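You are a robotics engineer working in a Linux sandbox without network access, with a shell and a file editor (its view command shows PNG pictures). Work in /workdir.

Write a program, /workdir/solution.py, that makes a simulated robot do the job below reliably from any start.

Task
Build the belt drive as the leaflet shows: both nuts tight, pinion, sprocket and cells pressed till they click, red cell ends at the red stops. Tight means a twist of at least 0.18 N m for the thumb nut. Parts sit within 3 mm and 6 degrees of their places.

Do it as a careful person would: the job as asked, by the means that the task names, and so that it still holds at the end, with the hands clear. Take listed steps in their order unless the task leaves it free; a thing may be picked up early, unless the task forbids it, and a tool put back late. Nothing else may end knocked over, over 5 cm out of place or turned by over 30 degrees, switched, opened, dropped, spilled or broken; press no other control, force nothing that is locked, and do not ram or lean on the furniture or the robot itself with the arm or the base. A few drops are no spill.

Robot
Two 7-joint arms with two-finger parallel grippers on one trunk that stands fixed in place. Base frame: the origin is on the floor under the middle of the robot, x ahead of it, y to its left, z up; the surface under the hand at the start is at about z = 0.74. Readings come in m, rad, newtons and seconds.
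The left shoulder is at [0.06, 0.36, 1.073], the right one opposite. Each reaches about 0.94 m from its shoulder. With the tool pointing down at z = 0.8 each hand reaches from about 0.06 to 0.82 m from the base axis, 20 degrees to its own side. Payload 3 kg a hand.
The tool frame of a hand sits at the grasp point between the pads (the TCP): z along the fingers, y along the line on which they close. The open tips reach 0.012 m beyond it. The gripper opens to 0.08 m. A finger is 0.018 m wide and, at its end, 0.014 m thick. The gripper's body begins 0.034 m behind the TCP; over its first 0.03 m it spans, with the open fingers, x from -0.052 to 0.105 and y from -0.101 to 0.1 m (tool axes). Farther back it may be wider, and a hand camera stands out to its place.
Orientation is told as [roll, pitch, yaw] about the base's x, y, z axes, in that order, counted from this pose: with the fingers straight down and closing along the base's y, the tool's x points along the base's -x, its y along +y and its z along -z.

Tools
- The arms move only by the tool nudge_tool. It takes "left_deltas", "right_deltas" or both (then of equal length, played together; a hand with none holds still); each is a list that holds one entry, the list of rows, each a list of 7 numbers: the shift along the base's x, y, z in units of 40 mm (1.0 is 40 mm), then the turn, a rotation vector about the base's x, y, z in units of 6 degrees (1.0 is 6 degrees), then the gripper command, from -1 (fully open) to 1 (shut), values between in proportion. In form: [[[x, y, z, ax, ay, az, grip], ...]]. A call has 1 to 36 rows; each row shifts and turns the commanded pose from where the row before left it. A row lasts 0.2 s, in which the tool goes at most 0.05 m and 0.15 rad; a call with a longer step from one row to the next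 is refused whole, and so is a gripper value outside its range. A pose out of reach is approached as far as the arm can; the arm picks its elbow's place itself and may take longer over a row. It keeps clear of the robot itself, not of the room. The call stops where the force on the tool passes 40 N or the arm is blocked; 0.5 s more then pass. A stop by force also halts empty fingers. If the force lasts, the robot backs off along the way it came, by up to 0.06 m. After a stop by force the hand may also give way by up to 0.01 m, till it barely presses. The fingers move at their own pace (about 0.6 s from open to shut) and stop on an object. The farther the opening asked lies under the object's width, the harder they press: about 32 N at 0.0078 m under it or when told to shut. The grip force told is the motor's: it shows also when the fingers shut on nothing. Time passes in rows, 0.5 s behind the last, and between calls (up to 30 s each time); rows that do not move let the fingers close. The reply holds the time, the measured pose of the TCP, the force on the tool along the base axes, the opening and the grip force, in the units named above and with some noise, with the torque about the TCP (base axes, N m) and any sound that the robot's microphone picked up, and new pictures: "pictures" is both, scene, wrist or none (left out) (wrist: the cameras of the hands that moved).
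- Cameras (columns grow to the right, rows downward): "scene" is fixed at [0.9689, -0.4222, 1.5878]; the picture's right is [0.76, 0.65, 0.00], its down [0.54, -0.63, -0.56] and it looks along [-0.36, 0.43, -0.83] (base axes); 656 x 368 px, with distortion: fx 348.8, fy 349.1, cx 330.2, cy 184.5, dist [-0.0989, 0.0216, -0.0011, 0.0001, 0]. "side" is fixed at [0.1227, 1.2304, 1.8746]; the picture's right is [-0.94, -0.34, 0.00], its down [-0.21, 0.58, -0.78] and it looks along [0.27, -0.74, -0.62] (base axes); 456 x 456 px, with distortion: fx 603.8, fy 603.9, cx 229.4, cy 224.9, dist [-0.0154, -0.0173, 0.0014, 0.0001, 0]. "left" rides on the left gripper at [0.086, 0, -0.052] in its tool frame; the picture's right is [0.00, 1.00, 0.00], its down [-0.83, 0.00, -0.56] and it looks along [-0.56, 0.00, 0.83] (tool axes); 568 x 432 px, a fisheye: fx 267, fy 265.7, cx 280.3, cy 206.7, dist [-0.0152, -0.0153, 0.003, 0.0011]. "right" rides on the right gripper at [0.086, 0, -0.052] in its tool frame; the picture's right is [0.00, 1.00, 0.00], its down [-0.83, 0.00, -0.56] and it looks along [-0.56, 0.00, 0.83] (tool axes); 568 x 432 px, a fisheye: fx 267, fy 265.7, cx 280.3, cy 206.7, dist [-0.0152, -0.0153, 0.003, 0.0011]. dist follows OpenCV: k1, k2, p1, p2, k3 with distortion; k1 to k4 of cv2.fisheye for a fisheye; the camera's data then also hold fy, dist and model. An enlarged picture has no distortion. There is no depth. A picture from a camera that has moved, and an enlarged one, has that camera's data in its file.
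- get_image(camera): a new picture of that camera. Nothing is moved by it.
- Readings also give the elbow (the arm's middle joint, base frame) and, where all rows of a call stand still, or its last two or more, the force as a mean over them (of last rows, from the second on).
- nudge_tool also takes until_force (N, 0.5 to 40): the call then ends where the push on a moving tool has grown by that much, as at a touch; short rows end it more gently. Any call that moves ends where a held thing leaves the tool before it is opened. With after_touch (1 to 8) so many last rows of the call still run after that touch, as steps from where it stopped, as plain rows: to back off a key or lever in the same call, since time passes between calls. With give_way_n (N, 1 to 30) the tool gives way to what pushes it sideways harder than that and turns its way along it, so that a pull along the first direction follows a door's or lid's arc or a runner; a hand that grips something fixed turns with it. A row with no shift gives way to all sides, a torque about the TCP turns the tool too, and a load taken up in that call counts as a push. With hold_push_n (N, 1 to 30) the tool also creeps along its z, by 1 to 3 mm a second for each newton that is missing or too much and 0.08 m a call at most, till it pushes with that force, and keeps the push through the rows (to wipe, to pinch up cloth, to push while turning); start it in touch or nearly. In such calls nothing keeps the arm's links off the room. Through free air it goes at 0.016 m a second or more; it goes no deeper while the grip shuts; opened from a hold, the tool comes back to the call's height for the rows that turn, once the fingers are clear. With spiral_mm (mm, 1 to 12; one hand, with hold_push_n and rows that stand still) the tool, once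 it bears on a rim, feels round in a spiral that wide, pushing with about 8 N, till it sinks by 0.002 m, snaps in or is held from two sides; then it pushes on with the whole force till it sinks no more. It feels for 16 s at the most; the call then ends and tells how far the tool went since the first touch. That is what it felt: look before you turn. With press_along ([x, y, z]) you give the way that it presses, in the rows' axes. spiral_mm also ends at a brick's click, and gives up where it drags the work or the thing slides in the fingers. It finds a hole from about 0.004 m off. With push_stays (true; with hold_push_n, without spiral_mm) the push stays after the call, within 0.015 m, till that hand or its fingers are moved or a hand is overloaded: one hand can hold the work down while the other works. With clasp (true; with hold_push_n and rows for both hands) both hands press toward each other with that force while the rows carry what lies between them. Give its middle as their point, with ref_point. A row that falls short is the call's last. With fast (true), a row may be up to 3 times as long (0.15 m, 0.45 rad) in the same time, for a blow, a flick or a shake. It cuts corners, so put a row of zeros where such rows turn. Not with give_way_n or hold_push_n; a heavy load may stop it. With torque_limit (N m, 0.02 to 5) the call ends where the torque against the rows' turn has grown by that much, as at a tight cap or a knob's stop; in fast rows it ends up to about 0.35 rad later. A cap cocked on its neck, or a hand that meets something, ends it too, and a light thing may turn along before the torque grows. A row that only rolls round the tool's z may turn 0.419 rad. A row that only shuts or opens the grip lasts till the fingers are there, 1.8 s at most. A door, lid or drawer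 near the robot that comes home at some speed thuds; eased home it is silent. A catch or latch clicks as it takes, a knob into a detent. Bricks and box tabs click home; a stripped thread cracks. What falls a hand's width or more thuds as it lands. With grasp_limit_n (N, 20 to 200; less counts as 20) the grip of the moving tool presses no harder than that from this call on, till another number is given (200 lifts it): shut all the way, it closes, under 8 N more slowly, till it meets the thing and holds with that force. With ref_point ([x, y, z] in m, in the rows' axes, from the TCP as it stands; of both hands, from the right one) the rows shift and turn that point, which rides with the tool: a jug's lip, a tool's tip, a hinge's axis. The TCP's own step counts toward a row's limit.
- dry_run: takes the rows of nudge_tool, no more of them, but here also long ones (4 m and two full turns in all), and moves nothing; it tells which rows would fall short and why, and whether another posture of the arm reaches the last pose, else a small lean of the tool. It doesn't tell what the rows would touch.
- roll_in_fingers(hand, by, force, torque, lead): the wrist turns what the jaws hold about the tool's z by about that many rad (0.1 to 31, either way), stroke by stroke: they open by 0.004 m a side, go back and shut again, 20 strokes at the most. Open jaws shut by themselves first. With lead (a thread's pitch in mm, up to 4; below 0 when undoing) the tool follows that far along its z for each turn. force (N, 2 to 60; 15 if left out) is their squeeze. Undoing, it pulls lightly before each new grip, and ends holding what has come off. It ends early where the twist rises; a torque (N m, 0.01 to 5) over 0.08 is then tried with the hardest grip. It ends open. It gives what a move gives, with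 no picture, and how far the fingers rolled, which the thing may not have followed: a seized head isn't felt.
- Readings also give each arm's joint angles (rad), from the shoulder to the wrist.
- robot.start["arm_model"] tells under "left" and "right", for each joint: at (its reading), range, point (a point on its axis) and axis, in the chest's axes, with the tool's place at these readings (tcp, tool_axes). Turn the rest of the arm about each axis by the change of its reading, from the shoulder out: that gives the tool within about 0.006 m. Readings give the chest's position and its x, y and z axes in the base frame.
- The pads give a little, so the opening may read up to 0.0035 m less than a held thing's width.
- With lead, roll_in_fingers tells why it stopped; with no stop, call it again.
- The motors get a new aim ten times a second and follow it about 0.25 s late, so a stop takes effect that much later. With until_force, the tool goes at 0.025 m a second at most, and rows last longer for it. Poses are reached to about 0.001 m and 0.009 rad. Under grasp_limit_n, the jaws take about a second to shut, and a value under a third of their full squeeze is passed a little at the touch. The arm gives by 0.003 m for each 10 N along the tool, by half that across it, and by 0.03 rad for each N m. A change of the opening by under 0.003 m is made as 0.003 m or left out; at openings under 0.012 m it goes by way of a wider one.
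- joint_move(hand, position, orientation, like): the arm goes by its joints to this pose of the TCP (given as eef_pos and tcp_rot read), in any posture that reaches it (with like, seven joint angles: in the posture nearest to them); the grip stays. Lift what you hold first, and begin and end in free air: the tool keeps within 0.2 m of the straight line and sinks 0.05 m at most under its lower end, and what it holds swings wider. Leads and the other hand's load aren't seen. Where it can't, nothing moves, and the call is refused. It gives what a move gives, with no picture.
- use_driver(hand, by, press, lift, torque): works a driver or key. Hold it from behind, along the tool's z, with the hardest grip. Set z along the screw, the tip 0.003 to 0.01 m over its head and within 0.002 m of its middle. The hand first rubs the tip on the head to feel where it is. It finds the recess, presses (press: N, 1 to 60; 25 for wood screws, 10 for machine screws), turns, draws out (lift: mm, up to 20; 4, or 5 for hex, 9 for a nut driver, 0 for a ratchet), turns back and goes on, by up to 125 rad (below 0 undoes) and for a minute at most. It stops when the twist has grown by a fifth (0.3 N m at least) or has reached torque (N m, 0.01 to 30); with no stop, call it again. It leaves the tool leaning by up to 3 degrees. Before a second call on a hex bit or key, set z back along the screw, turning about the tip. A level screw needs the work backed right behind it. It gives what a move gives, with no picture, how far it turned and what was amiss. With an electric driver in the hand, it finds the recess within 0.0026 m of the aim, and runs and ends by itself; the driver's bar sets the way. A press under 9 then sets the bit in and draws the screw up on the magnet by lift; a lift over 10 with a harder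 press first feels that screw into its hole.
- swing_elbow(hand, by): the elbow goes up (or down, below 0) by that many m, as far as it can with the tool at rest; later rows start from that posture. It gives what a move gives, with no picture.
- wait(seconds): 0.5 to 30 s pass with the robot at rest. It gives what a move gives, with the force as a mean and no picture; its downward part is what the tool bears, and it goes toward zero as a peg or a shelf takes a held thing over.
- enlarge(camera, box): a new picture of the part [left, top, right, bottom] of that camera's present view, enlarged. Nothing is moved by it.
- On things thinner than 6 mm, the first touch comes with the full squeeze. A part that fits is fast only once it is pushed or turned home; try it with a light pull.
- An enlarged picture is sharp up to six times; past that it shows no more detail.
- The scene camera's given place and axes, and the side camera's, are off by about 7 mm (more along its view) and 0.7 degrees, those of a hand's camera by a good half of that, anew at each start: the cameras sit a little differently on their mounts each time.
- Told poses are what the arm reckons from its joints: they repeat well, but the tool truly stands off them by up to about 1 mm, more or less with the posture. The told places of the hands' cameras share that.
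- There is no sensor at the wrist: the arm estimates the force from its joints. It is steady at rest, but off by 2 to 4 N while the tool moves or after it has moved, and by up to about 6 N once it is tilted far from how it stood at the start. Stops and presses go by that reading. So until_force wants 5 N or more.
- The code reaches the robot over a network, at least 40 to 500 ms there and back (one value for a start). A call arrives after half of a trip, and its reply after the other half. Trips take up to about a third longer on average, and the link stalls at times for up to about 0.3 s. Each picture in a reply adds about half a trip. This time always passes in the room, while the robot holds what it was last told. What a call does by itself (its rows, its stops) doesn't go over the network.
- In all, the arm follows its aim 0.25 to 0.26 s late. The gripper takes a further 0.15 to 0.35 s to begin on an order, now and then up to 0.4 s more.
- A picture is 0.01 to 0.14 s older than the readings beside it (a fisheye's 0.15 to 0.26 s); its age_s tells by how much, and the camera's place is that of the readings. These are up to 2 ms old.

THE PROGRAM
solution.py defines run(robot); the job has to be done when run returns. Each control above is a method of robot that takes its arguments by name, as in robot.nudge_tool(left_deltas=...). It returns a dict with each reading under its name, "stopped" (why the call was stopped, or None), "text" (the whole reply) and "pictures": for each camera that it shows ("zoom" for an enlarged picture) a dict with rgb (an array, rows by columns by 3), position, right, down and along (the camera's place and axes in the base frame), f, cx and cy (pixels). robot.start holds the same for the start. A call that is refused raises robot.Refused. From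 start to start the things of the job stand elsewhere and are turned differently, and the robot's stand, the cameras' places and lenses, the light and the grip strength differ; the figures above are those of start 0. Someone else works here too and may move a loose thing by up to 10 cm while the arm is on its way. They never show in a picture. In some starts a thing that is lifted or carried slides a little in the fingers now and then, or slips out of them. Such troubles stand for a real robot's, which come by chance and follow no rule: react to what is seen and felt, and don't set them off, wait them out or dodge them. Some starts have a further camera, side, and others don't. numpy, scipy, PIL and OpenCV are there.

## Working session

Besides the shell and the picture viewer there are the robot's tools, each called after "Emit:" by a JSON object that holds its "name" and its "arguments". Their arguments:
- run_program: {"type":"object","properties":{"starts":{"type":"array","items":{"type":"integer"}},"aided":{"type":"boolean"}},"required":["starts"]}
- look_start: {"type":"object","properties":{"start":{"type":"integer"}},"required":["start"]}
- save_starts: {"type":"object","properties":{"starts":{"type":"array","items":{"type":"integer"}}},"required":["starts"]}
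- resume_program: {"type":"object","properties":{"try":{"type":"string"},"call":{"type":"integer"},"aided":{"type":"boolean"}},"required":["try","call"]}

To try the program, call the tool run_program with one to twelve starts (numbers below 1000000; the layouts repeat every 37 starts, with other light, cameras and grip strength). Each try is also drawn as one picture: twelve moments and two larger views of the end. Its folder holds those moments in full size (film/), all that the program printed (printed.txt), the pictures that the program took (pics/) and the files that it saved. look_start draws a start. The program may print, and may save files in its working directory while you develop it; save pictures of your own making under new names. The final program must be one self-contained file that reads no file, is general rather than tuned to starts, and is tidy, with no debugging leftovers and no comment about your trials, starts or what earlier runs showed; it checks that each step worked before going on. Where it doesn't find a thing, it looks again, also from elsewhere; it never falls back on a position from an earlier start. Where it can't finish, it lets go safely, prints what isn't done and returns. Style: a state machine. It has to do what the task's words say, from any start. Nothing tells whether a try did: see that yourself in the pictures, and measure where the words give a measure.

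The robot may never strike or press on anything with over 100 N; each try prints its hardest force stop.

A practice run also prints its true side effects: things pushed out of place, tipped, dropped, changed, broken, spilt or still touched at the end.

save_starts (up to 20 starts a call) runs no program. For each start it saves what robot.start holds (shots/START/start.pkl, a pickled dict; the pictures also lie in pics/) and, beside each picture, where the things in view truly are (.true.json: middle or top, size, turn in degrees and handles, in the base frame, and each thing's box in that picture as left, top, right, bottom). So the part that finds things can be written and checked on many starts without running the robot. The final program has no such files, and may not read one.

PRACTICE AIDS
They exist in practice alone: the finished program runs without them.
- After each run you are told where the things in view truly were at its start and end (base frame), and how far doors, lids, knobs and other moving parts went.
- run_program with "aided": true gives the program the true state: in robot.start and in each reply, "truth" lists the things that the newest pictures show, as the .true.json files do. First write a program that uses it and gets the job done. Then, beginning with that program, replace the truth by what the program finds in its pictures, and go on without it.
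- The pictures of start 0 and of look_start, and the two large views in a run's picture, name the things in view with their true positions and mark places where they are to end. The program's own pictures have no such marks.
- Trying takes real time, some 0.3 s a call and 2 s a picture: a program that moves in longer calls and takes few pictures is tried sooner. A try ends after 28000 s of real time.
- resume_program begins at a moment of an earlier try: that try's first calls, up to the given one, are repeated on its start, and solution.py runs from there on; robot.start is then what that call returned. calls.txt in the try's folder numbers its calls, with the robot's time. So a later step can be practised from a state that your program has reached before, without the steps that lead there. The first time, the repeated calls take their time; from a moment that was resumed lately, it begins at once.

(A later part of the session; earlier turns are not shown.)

```bash
cd /workdir && cat src/00_head.py src/10_geometry.py src/20_kit.py
```

```text
"""Builds the belt drive of the leaflet with a two-armed robot.

The hand cameras are calibrated on the drive plate, and every part is found by fitting
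its known shape to the pictures.  A state machine then takes the leaflet's steps in
order: find a part, plan a grasp, pick it up, measure it in the hand, fit it, press or
tighten it, and check the result.  Lengths are in millimetres, angles in radians.
"""
import contextlib
import copy
import functools
import itertools
import math
import re
from dataclasses import dataclass, field, replace

import cv2
import numpy as np
from scipy import ndimage
from scipy.spatial.transform import Rotation

# --------------------------------------------------------------------------- geometry

DEG = math.pi / 180
X, Y, Z = np.eye(3)


def unit(v):
    return v / np.maximum(np.linalg.norm(v, axis=-1, keepdims=True), 1e-12)


def turn(vector):
    """The rotation matrix of a rotation vector."""
    return cv2.Rodrigues(np.asarray(vector, float))[0]


def rotation_vector(matrix):
    return Rotation.from_matrix(matrix).as_rotvec()


def angle_between(a, b):
    return math.atan2(np.linalg.norm(np.cross(a, b)), np.dot(a, b))


def swing(a, b):
    """The smallest rotation that takes direction a to direction b."""
    axis = np.cross(a, b)
    if np.linalg.norm(axis) < 1e-9:
        axis = np.cross(a, X if abs(a[0]) < 0.9 else Y)
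    return turn(unit(axis) * angle_between(a, b))


def pose(position=(0, 0, 0), rotation=np.eye(3)):
    matrix = np.eye(4)
    matrix[:3, :3], matrix[:3, 3] = rotation, position
    return matrix


def inverse(matrix):
    return pose(-matrix[:3, 3] @ matrix[:3, :3], matrix[:3, :3].T)


def shifted(matrix, shift):
    return pose(matrix[:3, 3] + shift, matrix[:3, :3])


def turned_about(point, rotation):
    return pose(point - rotation @ point, rotation)


def apply(matrix, points):
    return np.asarray(points, float) @ matrix[:3, :3].T + matrix[:3, 3]


def segment(start, end, spacing):
    """Points along a straight edge, and its direction at each."""
    start, span = np.asarray(start, float), np.subtract(end, start)
    count = max(1, round(np.linalg.norm(span) / spacing))
    points = start + np.outer((np.arange(count) + 0.5) / count, span)
    return points, np.tile(unit(span), (count, 1))


def circle(centre, radius, spacing):
    """Points round a level circle, and its direction at each."""
    angles = np.linspace(0, math.tau, max(8, round(math.tau * radius / spacing)), endpoint=False)
    outward = np.c_[np.cos(angles), np.sin(angles), 0 * angles]
    return np.add(centre, radius * outward), outward[:, [1, 0, 2]] * (-1, 1, 0)


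def ticks(low, high, spacing):
    return np.linspace(low, high, math.ceil((high - low) / spacing) + 1)


@dataclass(frozen=True)
class Cylinder:
    """An upright cylinder; teeth reach that far to either side of its radius."""
    radius: float
    bottom: float
    top: float
    colour: str
    x: float = 0
    y: float = 0
    teeth: float = 0

    def edges(self, eye, spacing):
        towards = eye[:2] - (self.x, self.y)
        bearing = math.atan2(towards[1], towards[0])
        spread = math.acos(min(1, self.radius / max(np.linalg.norm(towards), 1e-6)))
        for angle in (bearing - spread, bearing + spread):
            x, y = self.x + self.radius * math.cos(angle), self.y + self.radius * math.sin(angle)
            yield segment((x, y, self.bottom), (x, y, self.top), spacing)
        for z in (self.bottom, self.top):
            yield circle((self.x, self.y, z), self.radius, spacing)

    def entry(self, eye, rays, slack):
        """How far along each ray the solid, shrunk by slack, begins (inf if missed)."""
        offset = eye[:2] - (self.x, self.y)
        a = rays[:, 0] ** 2 + rays[:, 1] ** 2 + 1e-12
        b = rays[:, :2] @ offset
        square = b * b - a * (offset @ offset - (self.radius - slack) ** 2)
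        root = np.sqrt(np.maximum(square, 0))
        caps = np.subtract((self.bottom + slack, self.top - slack), eye[2]) / (rays[:, 2:] + 1e-12)
        near = np.maximum((-b - root) / a, caps.min(1))
        far = np.minimum((-b + root) / a, caps.max(1))
        return np.where((square > 0) & (far > near) & (far > 0), near, np.inf)

    def surface(self, spacing):
        radius = self.radius + self.teeth
        rings = [(radius, z) for z in ticks(self.bottom, self.top, 2 * spacing)]
        rings += [(r, z) for r in np.arange(radius - 2 * spacing, 0, -2 * spacing) for z in (self.bottom, self.top)]
        return np.vstack([circle((self.x, self.y, z), r, spacing)[0] for r, z in rings])


@dataclass(frozen=True)
class Box:
    x: tuple
    y: tuple
    z: tuple
    colour: str
    teeth: float = 0

    @property
    def bounds(self):
        return np.sort([self.x, self.y, self.z], axis=1).T.astype(float)

    @property
    def corners(self):
        return np.array(list(itertools.product(self.x, self.y, self.z)), float)

    def edges(self, eye, spacing):
        corners = self.corners
        for index, bit in itertools.product(range(8), (1, 2, 4)):
            if not index & bit:
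                yield segment(corners[index], corners[index | bit], spacing)

    def entry(self, eye, rays, slack):
        low, high = self.bounds
        first, second = (low + slack - eye) / (rays + 1e-12), (high - slack - eye) / (rays + 1e-12)
        near, far = np.minimum(first, second).max(1), np.maximum(first, second).min(1)
        return np.where((far > near) & (far > 0), near, np.inf)

    def surface(self, spacing):
        low, high = self.bounds
        grid = np.stack(np.meshgrid(*(ticks(a, b, spacing) for a, b in zip(low, high))), -1).reshape(-1, 3)
        return grid[((grid == low) | (grid == high)).any(1)]


@dataclass(frozen=True)
class Ring:
    """A circular edge on a face, such as the mouth of a bore."""
    radius: float
    z: float
    x: float = 0
    y: float = 0
    teeth: float = 0

    def edges(self, eye, spacing):
        yield circle((self.x, self.y, self.z), self.radius, spacing / 2)


class Shape:
    """Solids and marks in a frame of their own."""

    def __init__(self, *members):
        self.members = members
        self.solids = [member for member in members if not isinstance(member, Ring)]
        self.points = np.vstack([solid.surface(3 if isinstance(solid, Cylinder) else 4) for solid in self.solids])
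        self.middle = (self.points.min(0) + self.points.max(0)) / 2
        self.reach = np.linalg.norm(self.points - self.middle, axis=1).max()

    def entries(self, eye, points, slack=0.0):
        """For each solid, the share of the way from the eye to each point at which it is met."""
        return np.array([solid.entry(eye, points - eye, slack) for solid in self.solids])

    def hides(self, eye, points, slack=0.15):
        return self.entries(eye, points, slack).min(0) < 1

    def outline(self, eye, spacing):
        """The edges seen from the eye: points, their directions, and the size of their teeth."""
        runs = [(points, tangents, np.full(len(points), float(member.teeth)))
                for member in self.members for points, tangents in member.edges(eye, spacing)]
        points, tangents, teeth = (np.concatenate(column) for column in zip(*runs))
        seen = ~self.hides(eye, points)
        return points[seen], tangents[seen], teeth[seen]


# ----------------------------------------------------------------------------- the kit
# The plate's frame has its origin in the middle of the plate's top face, with the cell
# holders toward -x and the red stops toward -y.  A part's axis is its z.

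ROW_X, WELL_Y, POST_Y = 26, 58, 88
SHAFT_Y = {"white": 26, "yellow": -6, "blue": -42}
BUSH_LENGTH = {"white": 26, "yellow": 34, "blue": 42}
HOLDER_X, HOLDER_Y = -40, 38
SHAFT_TOP, POST_TOP, STUD_TOP = 65, 56, 74
BOARD_Z, TABLE_Z = -12, -21
BOARD_X, BOARD_Y = (-123, 167), (-340, 340)
SIGNS = list(itertools.product((-1, 1), repeat=2))


def holder(x, y):
    yield Box((x - 11, x + 11), (y - 29, y + 29), (0, 2.7), "black")
    yield Box((x - 8, x + 8), (y - 29, y - 25.7), (2.7, 15), "red")
    yield Box((x - 8, x + 8), (y + 25.7, y + 29), (2.7, 15), "black")
    for a, b in SIGNS:
        yield Box((x + a * 7.6, x + a * 10.7), (y + b * 17.4, y + b * 22.7), (2.7, 11.3), "black")


def cradle(x, y):
    yield Box((x - 11, x + 11), (y - 22, y + 22), (BOARD_Z, -6), "wood")
    for a, b in SIGNS:
        yield Box((x + a * 7.7, x + a * 11), (y + b * 16, y + b * 22), (-6, -1), "wood")


def peg(x, y):
    yield Cylinder(10, BOARD_Z, -4, "wood", x, y)
    yield Cylinder(2.2, -4, 1.5, "wood", x, y)


PLATE = Shape(
    Box((-60, 60), (-102, 102), (BOARD_Z, 0), "white"), Ring(14.7, 0, ROW_X, WELL_Y),
    *(Cylinder(2.5, 0, SHAFT_TOP - 1, "steel", ROW_X, y) for y in SHAFT_Y.values()),
    *(Cylinder(6, 0, POST_TOP, "brass", ROW_X, y) for y in (POST_Y, -POST_Y)),
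    *(Cylinder(3, POST_TOP, STUD_TOP, "steel", ROW_X, y) for y in (POST_Y, -POST_Y)),
    *holder(HOLDER_X, HOLDER_Y), *holder(HOLDER_X, -HOLDER_Y))
BOARD = Shape(Box(BOARD_X, BOARD_Y, (TABLE_Z, BOARD_Z), "board"))
FITTINGS = [
    Shape(*(Box((a * 60.5, a * 71), (-50, 50), (BOARD_Z, -4), "wood") for a in (-1, 1)),
          *(Box((-28, 28), (b * 102.5, b * 113), (BOARD_Z, -4), "wood") for b in (-1, 1))),
    Shape(*(Box((104, 140), (y - 4, y + 4), (BOARD_Z, -2), "wood") for y in (-65, 65))),
    *(Shape(*peg(x, y)) for x in (-63, 22) for y in (-170, -255)),
    *(Shape(*cradle(97, y)) for y in (-170, -255)),
    *(Shape(Cylinder(2, BOARD_Z, -2, "wood", 2, y)) for y in (165, 225, 285)),
    *(Shape(Cylinder(2.6, BOARD_Z, -2, "wood", 72, y)) for y in (165, 225)),
    Shape(Cylinder(4, BOARD_Z, -4, "wood", -63, 225))]
LEAFLET = Shape(Box((0, 6), (-210, 210), (0, 297), "white"))
LEAFLET_LEAN = 30 * DEG
BASKET = Shape(Box((-130, 130), (-125, 125), (0, 80), "white"))
BASKET_RIM = Shape(*(Box((a * 126, a * 130), (-105, 105), (76, 80), "white") for a in (-1, 1)),
                   *(Box((-110, 110), (b * 117.5, b * 121.5), (76, 80), "white") for b in (-1, 1)))


@dataclass(frozen=True, eq=False)
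class Kind:
    """A kind of part.

    The pads take it across its axis, where it is `width` wide, at one of `heights`, the first
    for choice.  `disc` is the height of a wider portion below that.
    """
    name: str
    shape: Shape
    colour: str
    width: float
    heights: tuple
    disc: float = 0
    reversible: bool = False

    @property
    def length(self):
        return self.shape.points[:, 2].max()

    def badge(self):
        """The portion of the part that has its main colour."""
        return Shape(*(solid for solid in self.shape.solids if solid.colour == self.colour))

    def may_cover(self, area):
        """Whether a patch of its colour, seen from above, is about the right size."""
        face = np.prod(np.sort(np.ptp(self.badge.points, axis=0))[1:])
        return 0.15 * face < area < 3 * face + 900


def bored(radius, length, *solids):
    return Shape(*solids, Ring(radius, 0), Ring(radius, length))


def bush(colour):
    length = BUSH_LENGTH[colour]
    return Kind(f"{colour} bush", bored(2.85, length, Cylinder(6, 0, length, colour)), colour,
                12, (length - 8, length / 2), reversible=True)


def gear(colour):
    shape = bored(2.85, 16, Cylinder(23.9, 0, 6, colour, teeth=1.1), Cylinder(7.9, 6, 16, colour, teeth=1.1))
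    return Kind(f"{colour} gear", shape, colour, 15, (12.5,), disc=6)


CELL = Kind("cell", Shape(Cylinder(7, 0, 34, "green"), Cylinder(7, 34, 50, "red")), "red", 14, (25, 15, 35))
MOTOR = Kind("motor", Shape(Cylinder(14, 0, 5, "black"), Cylinder(14, 5, 31, "steel"), Ring(13, 32),
                            Cylinder(5, 31, 34, "steel"), Cylinder(2, 34, 43, "steel")), "steel", 28, (26, 18))
PINION = Kind("pinion", bored(2.35, 10, Cylinder(7.9, 0, 10, "brass", teeth=1.1)), "brass", 15, (6.5,),
              reversible=True)
BUSHES = {colour: bush(colour) for colour in SHAFT_Y}
GEARS = {"white": gear("white"), "yellow": gear("yellow"),
         "blue": Kind("blue gear", Shape(Cylinder(27.9, 0, 6, "blue", teeth=1.1), Cylinder(7, 6, 24, "blue"),
                                         Cylinder(4, 24, 34, "steel"), Ring(2.85, 0)), "blue", 14, (17,), disc=6)}
BRIDGE = Kind("bridge", Shape(Box((-13, 13), (-99, 99), (0, 5), "red"), *(
    Ring(radius, z, 0, y) for z in (0, 5)
    for radius, y in ((3.3, POST_Y), (3.3, -POST_Y), (2.9, SHAFT_Y["white"]), (2.9, SHAFT_Y["yellow"]),
                      (7.5, SHAFT_Y["blue"])))), "red", 26, (0.5,))
NUT = Kind("thumb nut", bored(3.35, 15, Cylinder(7, 0, 5, "brass"), Cylinder(12.7, 5, 15, "brass", teeth=0.3)),
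           "brass", 25, (11,))
SPROCKET = Kind("sprocket", bored(4.35, 15, Cylinder(18.2, 0, 5, "black", teeth=1.8), Cylinder(10, 5, 15, "black")),
                "black", 20, (11.5,), disc=5)


@dataclass(eq=False)
class Thing:
    shape: Shape
    pose: np.ndarray

    @property
    def middle(self):
        return apply(self.pose, self.shape.middle)

    @property
    def points(self):
        return apply(self.pose, self.shape.points)


@dataclass(eq=False)
class Part(Thing):
    kind: Kind
    fitted: bool = False


@dataclass(frozen=True, eq=False)
class Step:
    """A step of the leaflet.

    `seat` is the part's place in the plate's frame.  Counted from there upward, it meets what
    guides it at `guide`, comes to rest at `rest` before it is pressed or screwed home, and may
    be let go at up to `drop`.  The fingers may lean from its axis by up to `lean` degrees.
    """
    title: str
    kind: Kind
    seat: np.ndarray
    guide: float
    rest: float = 0
    drop: float = 0
    lean: float = 0
    carrier: Kind = None

    @property
    def clicks(self):
        return self.kind in (CELL, PINION, SPROCKET)


def in_row(y, z):
    return pose((ROW_X, y, z))


STEPS = [
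    *(Step(f"press the {which} cell in", CELL, pose((HOLDER_X, y + 25, 10), turn(X * 90 * DEG)), 12, rest=5, lean=180)
      for which, y in (("first", -HOLDER_Y), ("second", HOLDER_Y))),
    Step("set the motor in its well", MOTOR, in_row(WELL_Y, -9), 9, drop=2, lean=20),
    Step("press the pinion on", PINION, in_row(WELL_Y, 25), 10, rest=1, lean=20, carrier=MOTOR),
    *(Step(f"put the {colour} bush on", BUSHES[colour], in_row(y, 0), SHAFT_TOP, drop=44, lean=60)
      for colour, y in SHAFT_Y.items()),
    *(Step(f"put the {colour} gear on", GEARS[colour], in_row(y, BUSH_LENGTH[colour]), SHAFT_TOP - BUSH_LENGTH[colour],
           drop=6, lean=30) for colour, y in SHAFT_Y.items()),
    Step("put the bridge on", BRIDGE, in_row(0, POST_TOP), STUD_TOP - POST_TOP + 2, drop=2, lean=50),
    *(Step(f"tighten the {which} nut", NUT, in_row(y, POST_TOP + 5), STUD_TOP - POST_TOP - 5, rest=5.5)
      for which, y in (("first", POST_Y), ("second", -POST_Y))),
    Step("press the sprocket on", SPROCKET, in_row(SHAFT_Y["blue"], 66), 10, rest=1, lean=20, carrier=GEARS["blue"]),
]


PAD_CENTRE = 7


def fingers(opening):
    half = opening / 2
    return [Box((-breadth, breadth), (side * half, side * (half + thickness)), z, "grey") for side in (-1, 1)
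            for breadth, thickness, z in ((9, 14, (-8, 12)), (10, 20, (-18, -8)), (10.5, 27, (-34, -18)))]


# The gripper in its tool frame: body, motor box, camera, its bracket, and the wrist.
HAND_BODY = [Box((-21, 21), (-101, 101), (-100, -34), "grey"), Box((-52, -20), (-16, 16), (-85, -46), "grey"),
             Box((66, 106), (-14, 14), (-75, -34), "grey"), Box((20, 80), (-14, 14), (-100, -58), "grey"),
             Cylinder(55, -250, -95, "grey")]


def hand_shape(opening):
    """What the hand camera sees of its own gripper, at an opening in whole millimetres."""
    return Shape(*fingers(opening), HAND_BODY[0])
```

```bash
cd /workdir && cat src/50_arm.py src/53_relief.py src/55_bench.py
```

```text
# ---------------------------------------------------------------------------- the robot

POINTING_DOWN = np.diag([-1.0, 1.0, -1.0])
FULL_OPENING = 80


class Trouble(Exception):
    """Something did not go as planned."""


def attitude_of(tilt, yaw):
    """The tool's rotation when it is yawed about the vertical and then tilted."""
    return turn(tilt) @ turn(Z * yaw) @ POINTING_DOWN


def wrapped(angle):
    return (angle + math.pi) % math.tau - math.pi


class Link:
    """The line to the robot; it keeps the latest readings and counts the clicks that are heard."""

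    def __init__(self, robot):
        self.robot, self.readings, self.clicks = robot, dict(robot.start), 0

    def call(self, control, **arguments):
        try:
            reply = getattr(self.robot, control)(**arguments)
        except self.robot.Refused as refusal:
            raise Trouble(f"{control} was refused: {refusal}") from refusal
        self.readings.update(reply)
        self.clicks += any(line.startswith("heard:") and "snap" in line for line in reply["text"].splitlines())
        return reply


class Arm:
    """One arm with its gripper and hand camera."""
    UPPER_ARM, FOREARM, WRIST_OFFSET, WRIST_HEIGHT = 326.6, 392.8, 88, 207
    LONGEST_STRETCH = 713
    HOME_JOINTS = [0.0, 0.3, 0.0, 1.8, 0.0, 1.1, 0.0]

    def __init__(self, link, name):
        self.link, self.name, self.side = link, name, 1 if name == "left" else -1
        model = link.readings["arm_model"][name]
        self.shoulder = 1000 * np.add(link.readings["chest position"], model["point"][1])
        self.roll_middle, self.roll_reach = np.mean(model["range"][6]), np.ptp(model["range"][6]) / 2
        self.asked_opening, self.load = FULL_OPENING, None
        self.picture = link.call("get_image", camera=name)["pictures"][name]
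        axes = np.transpose([self.picture[axis] for axis in ("right", "down", "along")])
        told = pose(1000 * np.asarray(self.picture["position"]), Rotation.from_matrix(axes).as_matrix())
        self.camera = Camera(inverse(self.pose) @ told)

    def reading(self, what):
        return np.asarray(self.link.readings[f"{self.name}_{what}"], float)

    @property
    def pose(self):
        rotation = Rotation.from_euler("xyz", self.reading("tcp_rot")).as_matrix() @ POINTING_DOWN
        return pose(1000 * self.reading("eef_pos"), rotation)

    @property
    def opening(self):
        return 1000 * float(self.reading("width"))

    @property
    def twist(self):
        """How far the upper arm is wound about itself."""
        return abs(self.reading("joint angles")[[0, 2]]).max()

    def view(self, picture=None):
        return View(picture or self.picture, self.camera, self.pose, self.opening, self.load)

    def view_from(self, tool):
        """The camera's field of view as it would be at another pose."""
        return View(self.picture, self.camera, tool, self.asked_opening, self.load)

    def look(self):
        return self.view(self.link.call("get_image", camera=self.name)["pictures"][self.name])

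    def look_closely(self, points, border=10):
        """An enlarged picture of some points and a border round them."""
        wide = self.view()
        pixels, border = wide.project(points), border * wide.pixels_per_mm(np.mean(points, axis=0))
        half = min(max(np.ptp(pixels, axis=0).max() / 2 + border, 48), 200)
        middle = np.clip((pixels.min(0) + pixels.max(0)) / 2, half, wide.size - half)
        box = [*(middle - half), *(middle + half)]
        return self.view(self.link.call("enlarge", camera=self.name, box=[float(x) for x in box])["pictures"]["zoom"])

    def posture(self, tools):
        """For tool poses, with the elbow up: the arm's stretch, the wrist's bend and its roll from mid-range."""
        x, y, z = (tools[..., :3, axis] for axis in range(3))
        top = tools[..., :3, 3] - self.WRIST_HEIGHT * z - self.shoulder
        outward = unit(top * (1, 1, 0))
        for _ in range(3):
            wrist = top - self.WRIST_OFFSET * outward
            stretch, line = np.linalg.norm(wrist, axis=-1, keepdims=True), unit(wrist)
            cosine = (self.FOREARM ** 2 + stretch ** 2 - self.UPPER_ARM ** 2) / (2 * self.FOREARM * stretch)
            droop = np.arccos(np.clip(cosine, -1, 1)) + 12 * DEG
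            forearm = line * np.cos(droop) + unit(line * line[..., 2:] - Z) * np.sin(droop)
            along = (forearm * z).sum(-1, keepdims=True)
            outward = unit(forearm - along * z)
        roll = self.side * np.arctan2(-(outward * y).sum(-1), -(outward * x).sum(-1))
        return stretch[..., 0], np.arccos(along[..., 0]), wrapped(roll - self.roll_middle)

    def strain(self, tools):
        """How awkward tool poses are for the arm; infinite where it cannot take them."""
        stretch, bend, roll = self.posture(tools)
        tilt = np.arccos(np.clip(-tools[..., 2, 2], -1, 1))
        excesses = ((stretch - 670) / 40, (stretch - 700) / 8, (abs(roll) - 90 * DEG) / (70 * DEG), (25 * DEG - bend) / (15 * DEG))
        possible = (stretch < self.LONGEST_STRETCH) & (abs(roll) < self.roll_reach - 10 * DEG) & (tilt < 63 * DEG)
        return np.where(possible, (tilt / (30 * DEG)) ** 2 + sum(np.maximum(e, 0) ** 2 for e in excesses), np.inf)

    def within_reach(self, tool):
        """The pose, drawn toward the shoulder as far as need be."""
        while self.posture(tool)[0] > self.LONGEST_STRETCH - 5:
            tool = shifted(tool, 5 * unit((self.shoulder - tool[:3, 3]) * (1, 1, 0)))
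        return tool

    def tilt_and_yaw(self, tool, roll):
        """A pose's tilt, and its yaw counted on in the way that the wrist's roll allows."""
        tilt = swing(-Z, tool[:3, 2])
        level = tilt.T @ tool[:3, :3] @ POINTING_DOWN
        dx, dy, _ = tool[:3, 3] - self.shoulder
        guess = math.atan2(dy, dx) + self.side * roll
        return rotation_vector(tilt), guess + wrapped(math.atan2(level[1, 0], level[0, 0]) - guess)

    def turn_to(self, tool):
        """How far the wrist has to roll to get to a pose."""
        return abs(self.roll_middle + self.posture(tool)[2] - self.reading("joint angles")[6])

    def route(self, goals, pace=40.0):
        """Poses, one for each row, along straight lines through the goals, easing off at each."""
        poses = [self.pose]
        tilt, yaw = self.tilt_and_yaw(poses[0], self.reading("joint angles")[6])
        for goal in goals:
            start = poses[-1]
            new_tilt, new_yaw = self.tilt_and_yaw(goal, self.roll_middle + self.posture(goal)[2])
            if abs(wrapped(new_yaw - yaw)) < 0.2:
                new_yaw = yaw + wrapped(new_yaw - yaw)
            shift = goal[:3, 3] - start[:3, 3]
            size = max(np.linalg.norm(shift) / pace, (np.linalg.norm(new_tilt - tilt) + abs(new_yaw - yaw)) / 0.14)
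            count = math.ceil(size + min(2.0, 6 * size) + 1e-6)
            speeds = np.minimum(np.minimum(np.arange(count) + 1, count - np.arange(count)), 3)
            for share in np.cumsum(speeds) / speeds.sum():
                attitude = attitude_of(tilt + share * (new_tilt - tilt), yaw + share * (new_yaw - yaw))
                poses.append(pose(start[:3, 3] + share * shift, attitude))
            tilt, yaw = new_tilt, new_yaw
        return poses

    def rows(self, poses):
        grip = 1 - 2 * self.asked_opening / FULL_OPENING
        return [[*map(float, (b[:3, 3] - a[:3, 3]) / 40), *map(float, rotation_vector(b[:3, :3] @ a[:3, :3].T) / (6 * DEG)),
                 float(grip)] for a, b in itertools.pairwise(poses)]

    def nudge(self, poses, **options):
        """Moves the tool along the poses; gives the last reply."""
        rows = self.rows(poses)
        for first in range(0, len(rows), 36):
            reply = self.link.call("nudge_tool", **{f"{self.name}_deltas": [rows[first:first + 36]]}, **options)
            if reply["stopped"]:
                break
        return reply

    def miss(self, goal):
        """How far the tool is off a pose, a turn counting by what it does 60 mm away."""
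        error = inverse(goal) @ self.pose
        return np.linalg.norm(error[:3, 3]) + 60 * np.linalg.norm(rotation_vector(error[:3, :3]))

    def move(self, *goals, tolerance=2.0, pace=40.0):
        """Moves through free air, and corrects the last pose till it is met."""
        for _ in range(4):
            reply = self.nudge(self.route(goals, pace))
            if reply["stopped"]:
                raise Trouble(f"the {self.name} arm was stopped: {reply['stopped']}")
            if self.miss(goals[-1]) < tolerance:
                return
            goals = goals[-1:]
        if self.miss(goals[-1]) > 3 * tolerance + 2:
            raise Trouble(f"the {self.name} arm did not reach its goal")

    def straighten(self, position):
        """Takes the arm into its plainest posture at a position near by, if it can."""
        with contextlib.suppress(Trouble):
            self.link.call("joint_move", hand=self.name, position=[float(x) for x in position / 1000],
                           orientation=[0.0, 0.0, 0.0], like=self.HOME_JOINTS)

    def feel_towards(self, *goals, pace=5.0):
        """Moves slowly; tells whether something was touched on the way."""
        return bool(self.nudge(self.route(goals, pace), until_force=7)["stopped"])

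    def push_down(self, force, *goals, **options):
        """Presses downward, at rest or on the way to some goals."""
        poses = [self.pose] * 5 + (self.route(goals, pace=3) if goals else [self.pose])
        return self.nudge(poses, hold_push_n=force, press_along=[0, 0, -1], **options)

    def set_fingers(self, opening):
        self.asked_opening = min(opening, FULL_OPENING)
        self.nudge([self.pose] * 2)


# ---------------------------------------------------------------------------- clearances

MARGINS = (1, 2, 4, 12)
# How wide a berth the fingers and the gripper's body give to things, and the body's berth below.
TIGHT, FAIR, ROOMY = (1, 2, 1), (1, 4, 3), (4, 12, 6)
BODY_POINTS = np.vstack([solid.surface(5) for solid in HAND_BODY])


@functools.lru_cache(maxsize=32)
def finger_points(opening):
    points = np.vstack([solid.surface(2.5) for solid in fingers(opening)])
    return points[(points[:, 2] > -9) | (abs(points[:, 1]) > opening / 2 + 13)]


@functools.lru_cache(maxsize=48)
def stamp(shape, place):
    """The corner of a thing's footprint and its heights there, widened by each of the margins."""
    place = np.frombuffer(place).reshape(4, 4)
    points, teeth = apply(place, shape.points), max(solid.teeth for solid in shape.solids)
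    low, high = points.min(0).astype(int) - MARGINS[-1] - 3, points.max(0).astype(int) + MARGINS[-1] + 3
    cells, sky = grid(np.arange(low[0], high[0]), np.arange(low[1], high[1]), [low[2]]), 1e5
    eye = (low + high) / 2 * (1, 1, 0) + (sky + low[2]) * Z
    shares = shape.entries(apply(inverse(place), eye), apply(inverse(place), cells.reshape(-1, 3)), -0.3 - teeth).min(0)
    heights = (low[2] + sky * (1 - np.minimum(shares, 1.005)) - 0.3 - teeth).reshape(cells.shape[:2]).astype(np.float32)
    return low[:2], np.array([cv2.dilate(heights, cv2.getStructuringElement(cv2.MORPH_ELLIPSE, (2 * margin + 1,) * 2))
                              for margin in MARGINS])


class Relief:
    """The height of everything on the table, for keeping the hand clear of it."""
    CORNER, SIZE = np.array([150, -750]), np.array([1000, 1500])

    def __init__(self, things, table):
        self.heights = np.full((len(MARGINS), *self.SIZE), table, np.float32)
        for thing in things:
            corner, heights = stamp(thing.shape, thing.pose.tobytes())
            (i, j), (a, b) = np.maximum(corner - self.CORNER, 0), np.maximum(self.CORNER - corner, 0)
            area = self.heights[:, i:i + heights.shape[1] - a, j:j + heights.shape[2] - b]
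            np.maximum(area, heights[:, a:a + area.shape[1], b:b + area.shape[2]], out=area)

    def gaps(self, frames, points, margin):
        """For each frame, how far points that are fixed in it could sink before they touch something."""
        frames = frames.astype(np.float32)
        placed = frames[:, :3, :3] @ points.T.astype(np.float32) + frames[:, :3, 3:]
        i, j = (np.clip(placed[:, k] - self.CORNER[k] + 0.5, 0, self.SIZE[k] - 1).astype(np.int32) for k in (0, 1))
        return (placed[:, 2] - self.heights[MARGINS.index(margin)][i, j]).min(1)

    def clearance(self, tools, opening, berth):
        """How far the hand could sink from each pose."""
        return np.minimum(self.gaps(tools, finger_points(round(opening)), berth[0]) - 0.6,
                          self.gaps(tools, BODY_POINTS, berth[1]) - berth[2])


# ---------------------------------------------------------------------------- the bench

KIT = [BRIDGE, *GEARS.values(), SPROCKET, MOTOR, CELL, CELL, NUT, NUT, *BUSHES.values(), PINION]
PLATE_HEIGHT = 740 - TABLE_Z


def convincing(kind, sighting):
    """Steel mirrors what is round it, so less is asked of the motor's looks."""
    return sighting.score > (0.42 if kind is MOTOR else 0.5)


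def nearest_views(views, point, others, count=3):
    """The pictures that show a point and its surroundings best."""
    around = point + 15 * np.array([Z, Z + X, Z - X, Z + Y, Z - Y])
    return sorted(views, key=lambda view: -view.sees(around, others).mean() ** 2 * view.pixels_per_mm(point))[:count]


def rough_plate(views):
    """Where the plate stands, judged by the work board under it."""
    steps = np.arange(-650, 650, Overview.SPACING)
    patches = Overview(views, grid(steps + 700, steps, [PLATE_HEIGHT + BOARD_Z])).patches("board")
    for patch in patches[:1]:
        middle, sides, angle = cv2.minAreaRect(patch[:, :2].astype(np.float32))
        yaw = wrapped(2 * (angle + 90 * (sides[0] > sides[1])) * DEG) / 2
        if np.allclose(sorted(sides), (np.ptp(BOARD_X), np.ptp(BOARD_Y)), atol=45):
            return pose((*middle, PLATE_HEIGHT), turn(Z * yaw)) @ pose((-np.mean(BOARD_X), 0, 0))
    return None


def calibrate(camera, plate, views):
    """Learns from close pictures of the plate how a camera really sits; gives the plate's fit."""
    shifts = grid(ticks(-30, 30, 3), ticks(-30, 30, 3), [0]).reshape(-1, 3)
    plate = best_places(PLATE, [plate @ pose(rotation=turn(Z * yaw * DEG)) for yaw in (-3, 0, 3)], shifts, views, ())[0]
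    for _ in range(4):
        fit = fit_edges(PLATE, plate, views, (10, 10, 0, 0, 0, 0.05), (8, 8, 6, 4, 3, 2, 1, 0.7, 0.7),
                        mount_doubt=(4, 4, 4, 0.01, 0.01, 0.01), spacing=3)
        camera.mount, plate = camera.mount @ fit.correction, fit.pose
        if np.linalg.norm(fit.correction[:3, 3]) < 0.2:
            break
    return fit


class Bench:
    """What is known of the work place."""

    def __init__(self, plate):
        self.plate, self.furniture, self.parts, self.surveyed = plate, [], [], False

    @property
    def table(self):
        return self.plate[2, 3] + TABLE_Z

    def screens(self, but=None):
        """The things that may hide a part."""
        parts = [part for part in self.parts if part is not but]
        return [Thing(PLATE, self.plate), Thing(BOARD, self.plate), *self.furniture, *parts]

    def relief(self, but=None):
        return Relief(self.screens(but) + [Thing(shape, self.plate) for shape in FITTINGS], self.table)

    def put_down(self, part, place):
        """Notes a part's place, set onto what lies close under it; gives the shift that this took."""
        part.pose = place
        lowest = part.points[part.points[:, 2] < part.points[:, 2].min() + 1]
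        gaps = self.relief(but=part).gaps(np.array([pose(point) for point in lowest]), np.zeros((1, 3)), 1)
        shift = -min(gaps[abs(gaps) < 4.5], default=0.0) * Z
        part.pose = shifted(place, shift)
        if part not in self.parts:
            self.parts.append(part)
        return shift

    def floor(self, points):
        """The height of the table, the board or the plate under some points."""
        local = apply(inverse(self.plate), points)[..., :2]
        level = np.full(local.shape[:-1], float(TABLE_Z))
        for slab in (BOARD.solids[0], PLATE.solids[0]):
            low, high = slab.bounds
            level[((local > low[:2] + 1) & (local < high[:2] - 1)).all(-1)] = high[2]
        return level + self.plate[2, 3]

    def learn_colour(self, camera, views):
        points = apply(self.plate, grid(ticks(*BOARD_X, 15), ticks(*BOARD_Y, 15), [BOARD_Z]).reshape(-1, 3))
        colours = [sample(view.rgb, view.project(points)[None])[0][view.sees(points, self.screens())] for view in views]
        camera.board_colour = np.median(np.vstack(colours), axis=0)

    def find_furniture(self, views):
        """Finds the leaflet behind the board and the basket beside it, if they are there."""
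        shifts = grid(ticks(-20, 20, 5), ticks(-30, 30, 6), [0]).reshape(-1, 3)
        leaning = [turn(Z * yaw * DEG) @ turn(Y * LEAFLET_LEAN) for yaw in range(-15, 16, 6)]
        leaflets = [pose((x, y, TABLE_Z + 4), lean) for x in (190, 230, 270) for y in range(-300, 301, 60)
                    for lean in leaning]
        baskets = [pose((x, side * y, TABLE_Z)) for x in range(-120, 201, 40) for y in (490, 550) for side in (-1, 1)]
        for shape, whole, places in ((LEAFLET, LEAFLET, leaflets), (BASKET_RIM, BASKET, baskets)):
            start = best_places(shape, [self.plate @ place for place in places], shifts, views, ())[0]
            fit = max((fit_edges(shape, shifted(start, nudge * Y), views, (8, 8, 0, 0, 0, 0.08), (10, 8, 5, 3, 2), spacing=6)
                       for nudge in (0, -6, 6)), key=lambda found: found.support)
            if looks(shape, fit.pose, np.zeros((1, 3)), views, ())[0] > 0.2:
                self.furniture.append(Thing(whole, fit.pose))

    def implausibility(self, kind, place, shifts=np.zeros((1, 3))):
        """What speaks against a place: that the part sinks into the floor, or stands on its head."""
        points = apply(place, kind.shape.points)
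        lowest = points[np.argsort(points[:, 2])[::len(points) // 24][:8]] + shifts[:, None]
        sunk = (self.floor(lowest) - lowest[..., 2]).max(1)
        on_its_head = place[2, 2] < -0.6 and kind is not CELL and not kind.reversible
        return 0.03 * np.maximum(sunk - 2.5, 0) + 0.08 * on_its_head

    def search(self, kind, spot, views, but=None, radius=9):
        """Looks for a part that rests, in any attitude, round a spot."""
        others, steps = self.screens(but), ticks(-radius, radius, 3)
        shifts = grid(steps, steps, (-9, -4.5, 0, 8)).reshape(-1, 3)
        places = [resting(kind, attitude, np.array([*spot[:2], self.floor(spot)])) for attitude in attitudes(kind)]
        starts = best_places(kind.shape, places, shifts, views, others, lambda p: self.implausibility(kind, p, shifts))
        sightings = [settle(kind, start, views, others) for start in starts[:3]]
        for sighting in sightings:
            sighting.score -= self.implausibility(kind, sighting.pose)[0]
        return max(sightings, key=lambda sighting: sighting.score)

    def find_again(self, part, views):
        """Looks closely for a part at and round its last known place."""
        others = self.screens(but=part)
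        kept = settle(part.kind, part.pose, views, others)
        if kept.score < 0.8:
            found = self.search(part.kind, apply(part.pose, part.kind.badge.middle), views, but=part)
            kept = found if found.score > kept.score + 0.02 else kept
        return levelled(part.kind, settle(part.kind, kept.pose, views, others, 1.5), views, others)

    def measure_seat(self, step, views):
        """Where a step's seat is for the arm that took these pictures, in its present posture."""
        fit = fit_edges(PLATE, self.plate, views, (1.5, 1.5, 1.5, 0, 0, 0.006), (3, 2, 1, 0.7, 0.7), self.parts)
        plate = fit.pose if fit.support > 0.25 else self.plate
        seat = plate @ step.seat
        for carrier in [part for part in self.parts if part.kind is step.carrier]:
            start = plate @ inverse(self.plate) @ carrier.pose
            fit = fit_edges(carrier.shape, start, views, (0.5, 0.5, 0, 0, 0, 0), (1.5, 1, 0.6), self.screens(but=carrier))
            seat = shifted(seat, fit.pose[:3, 3] - start[:3, 3])
        return seat

    def find_on_seat(self, step, seat, views):
        """Looks for a part on its seat, or caught above it."""
        kind, others = step.kind, self.screens()
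        seated = settle(kind, seat, views, others, 1.5, may_lean=False)
        above = best_places(kind.shape, [shifted(seat, z * Z) for z in ticks(0, step.guide + 2, 3)], np.zeros((1, 3)),
                            views, others)
        caught = max((settle(kind, start, views, others, 3.0) for start in above[:2]), key=lambda found: found.score)
        return caught if caught.score > seated.score + 0.06 else seated

    def free_floor(self, points):
        """Which points of the floor lie neither under the furniture nor at a known part."""
        free = np.ones(points.shape[:-1], bool)
        for thing in self.furniture + self.parts:
            hull = cv2.convexHull(thing.points[:, :2].astype(np.float32))[:, 0]
            normals = unit(np.roll(hull, -1, 0) - hull)[:, ::-1] * (1, -1)
            free &= (points[..., :2] @ normals.T - (hull * normals).sum(1)).max(-1) > (0 if thing in self.furniture else 4)
        return free

    def missing(self):
        kinds = list(KIT)
        for part in self.parts:
            kinds.remove(part.kind)
        return kinds

    def find_parts(self, views, on_plate=False):
        """Looks in the pictures for all parts whose place is not known, the large and plain ones first."""
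        steps = np.arange(-480, 480, Overview.SPACING)
        floor = apply(self.plate, grid(steps[abs(steps) < 340], steps, [0]))
        floor[..., 2] = self.floor(floor)
        overview = Overview(views, floor, (5, 13, 24, 31), self.screens())
        allowed = on_plate | (overview.floor[..., 2] < self.plate[2, 3] - 1)
        for kind in self.missing():
            best = Sighting(None, 0.0)
            for patch in overview.patches(kind.colour, allowed & self.free_floor(overview.floor))[:12]:
                if best.score < 0.78 and kind.may_cover(len(patch) * Overview.SPACING ** 2):
                    spot = patch.mean(0)
                    radius = np.clip(np.ptp(patch, axis=0).max() / 2 - kind.badge.reach + 6, 9, 18)
                    sighting = self.search(kind, spot, nearest_views(views, spot, self.screens()), radius=radius)
                    middle = apply(sighting.pose, kind.shape.middle)
                    sighting.score -= 0.15 * (not self.free_floor(apply(sighting.pose, kind.badge.middle[None])).all())
                    if all(np.linalg.norm(middle - part.middle) > 9 for part in self.parts):
                        best = max(best, sighting, key=lambda found: found.score)
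            if convincing(kind, best):
                self.put_down(Part(kind.shape, best.pose, kind), best.pose)
```

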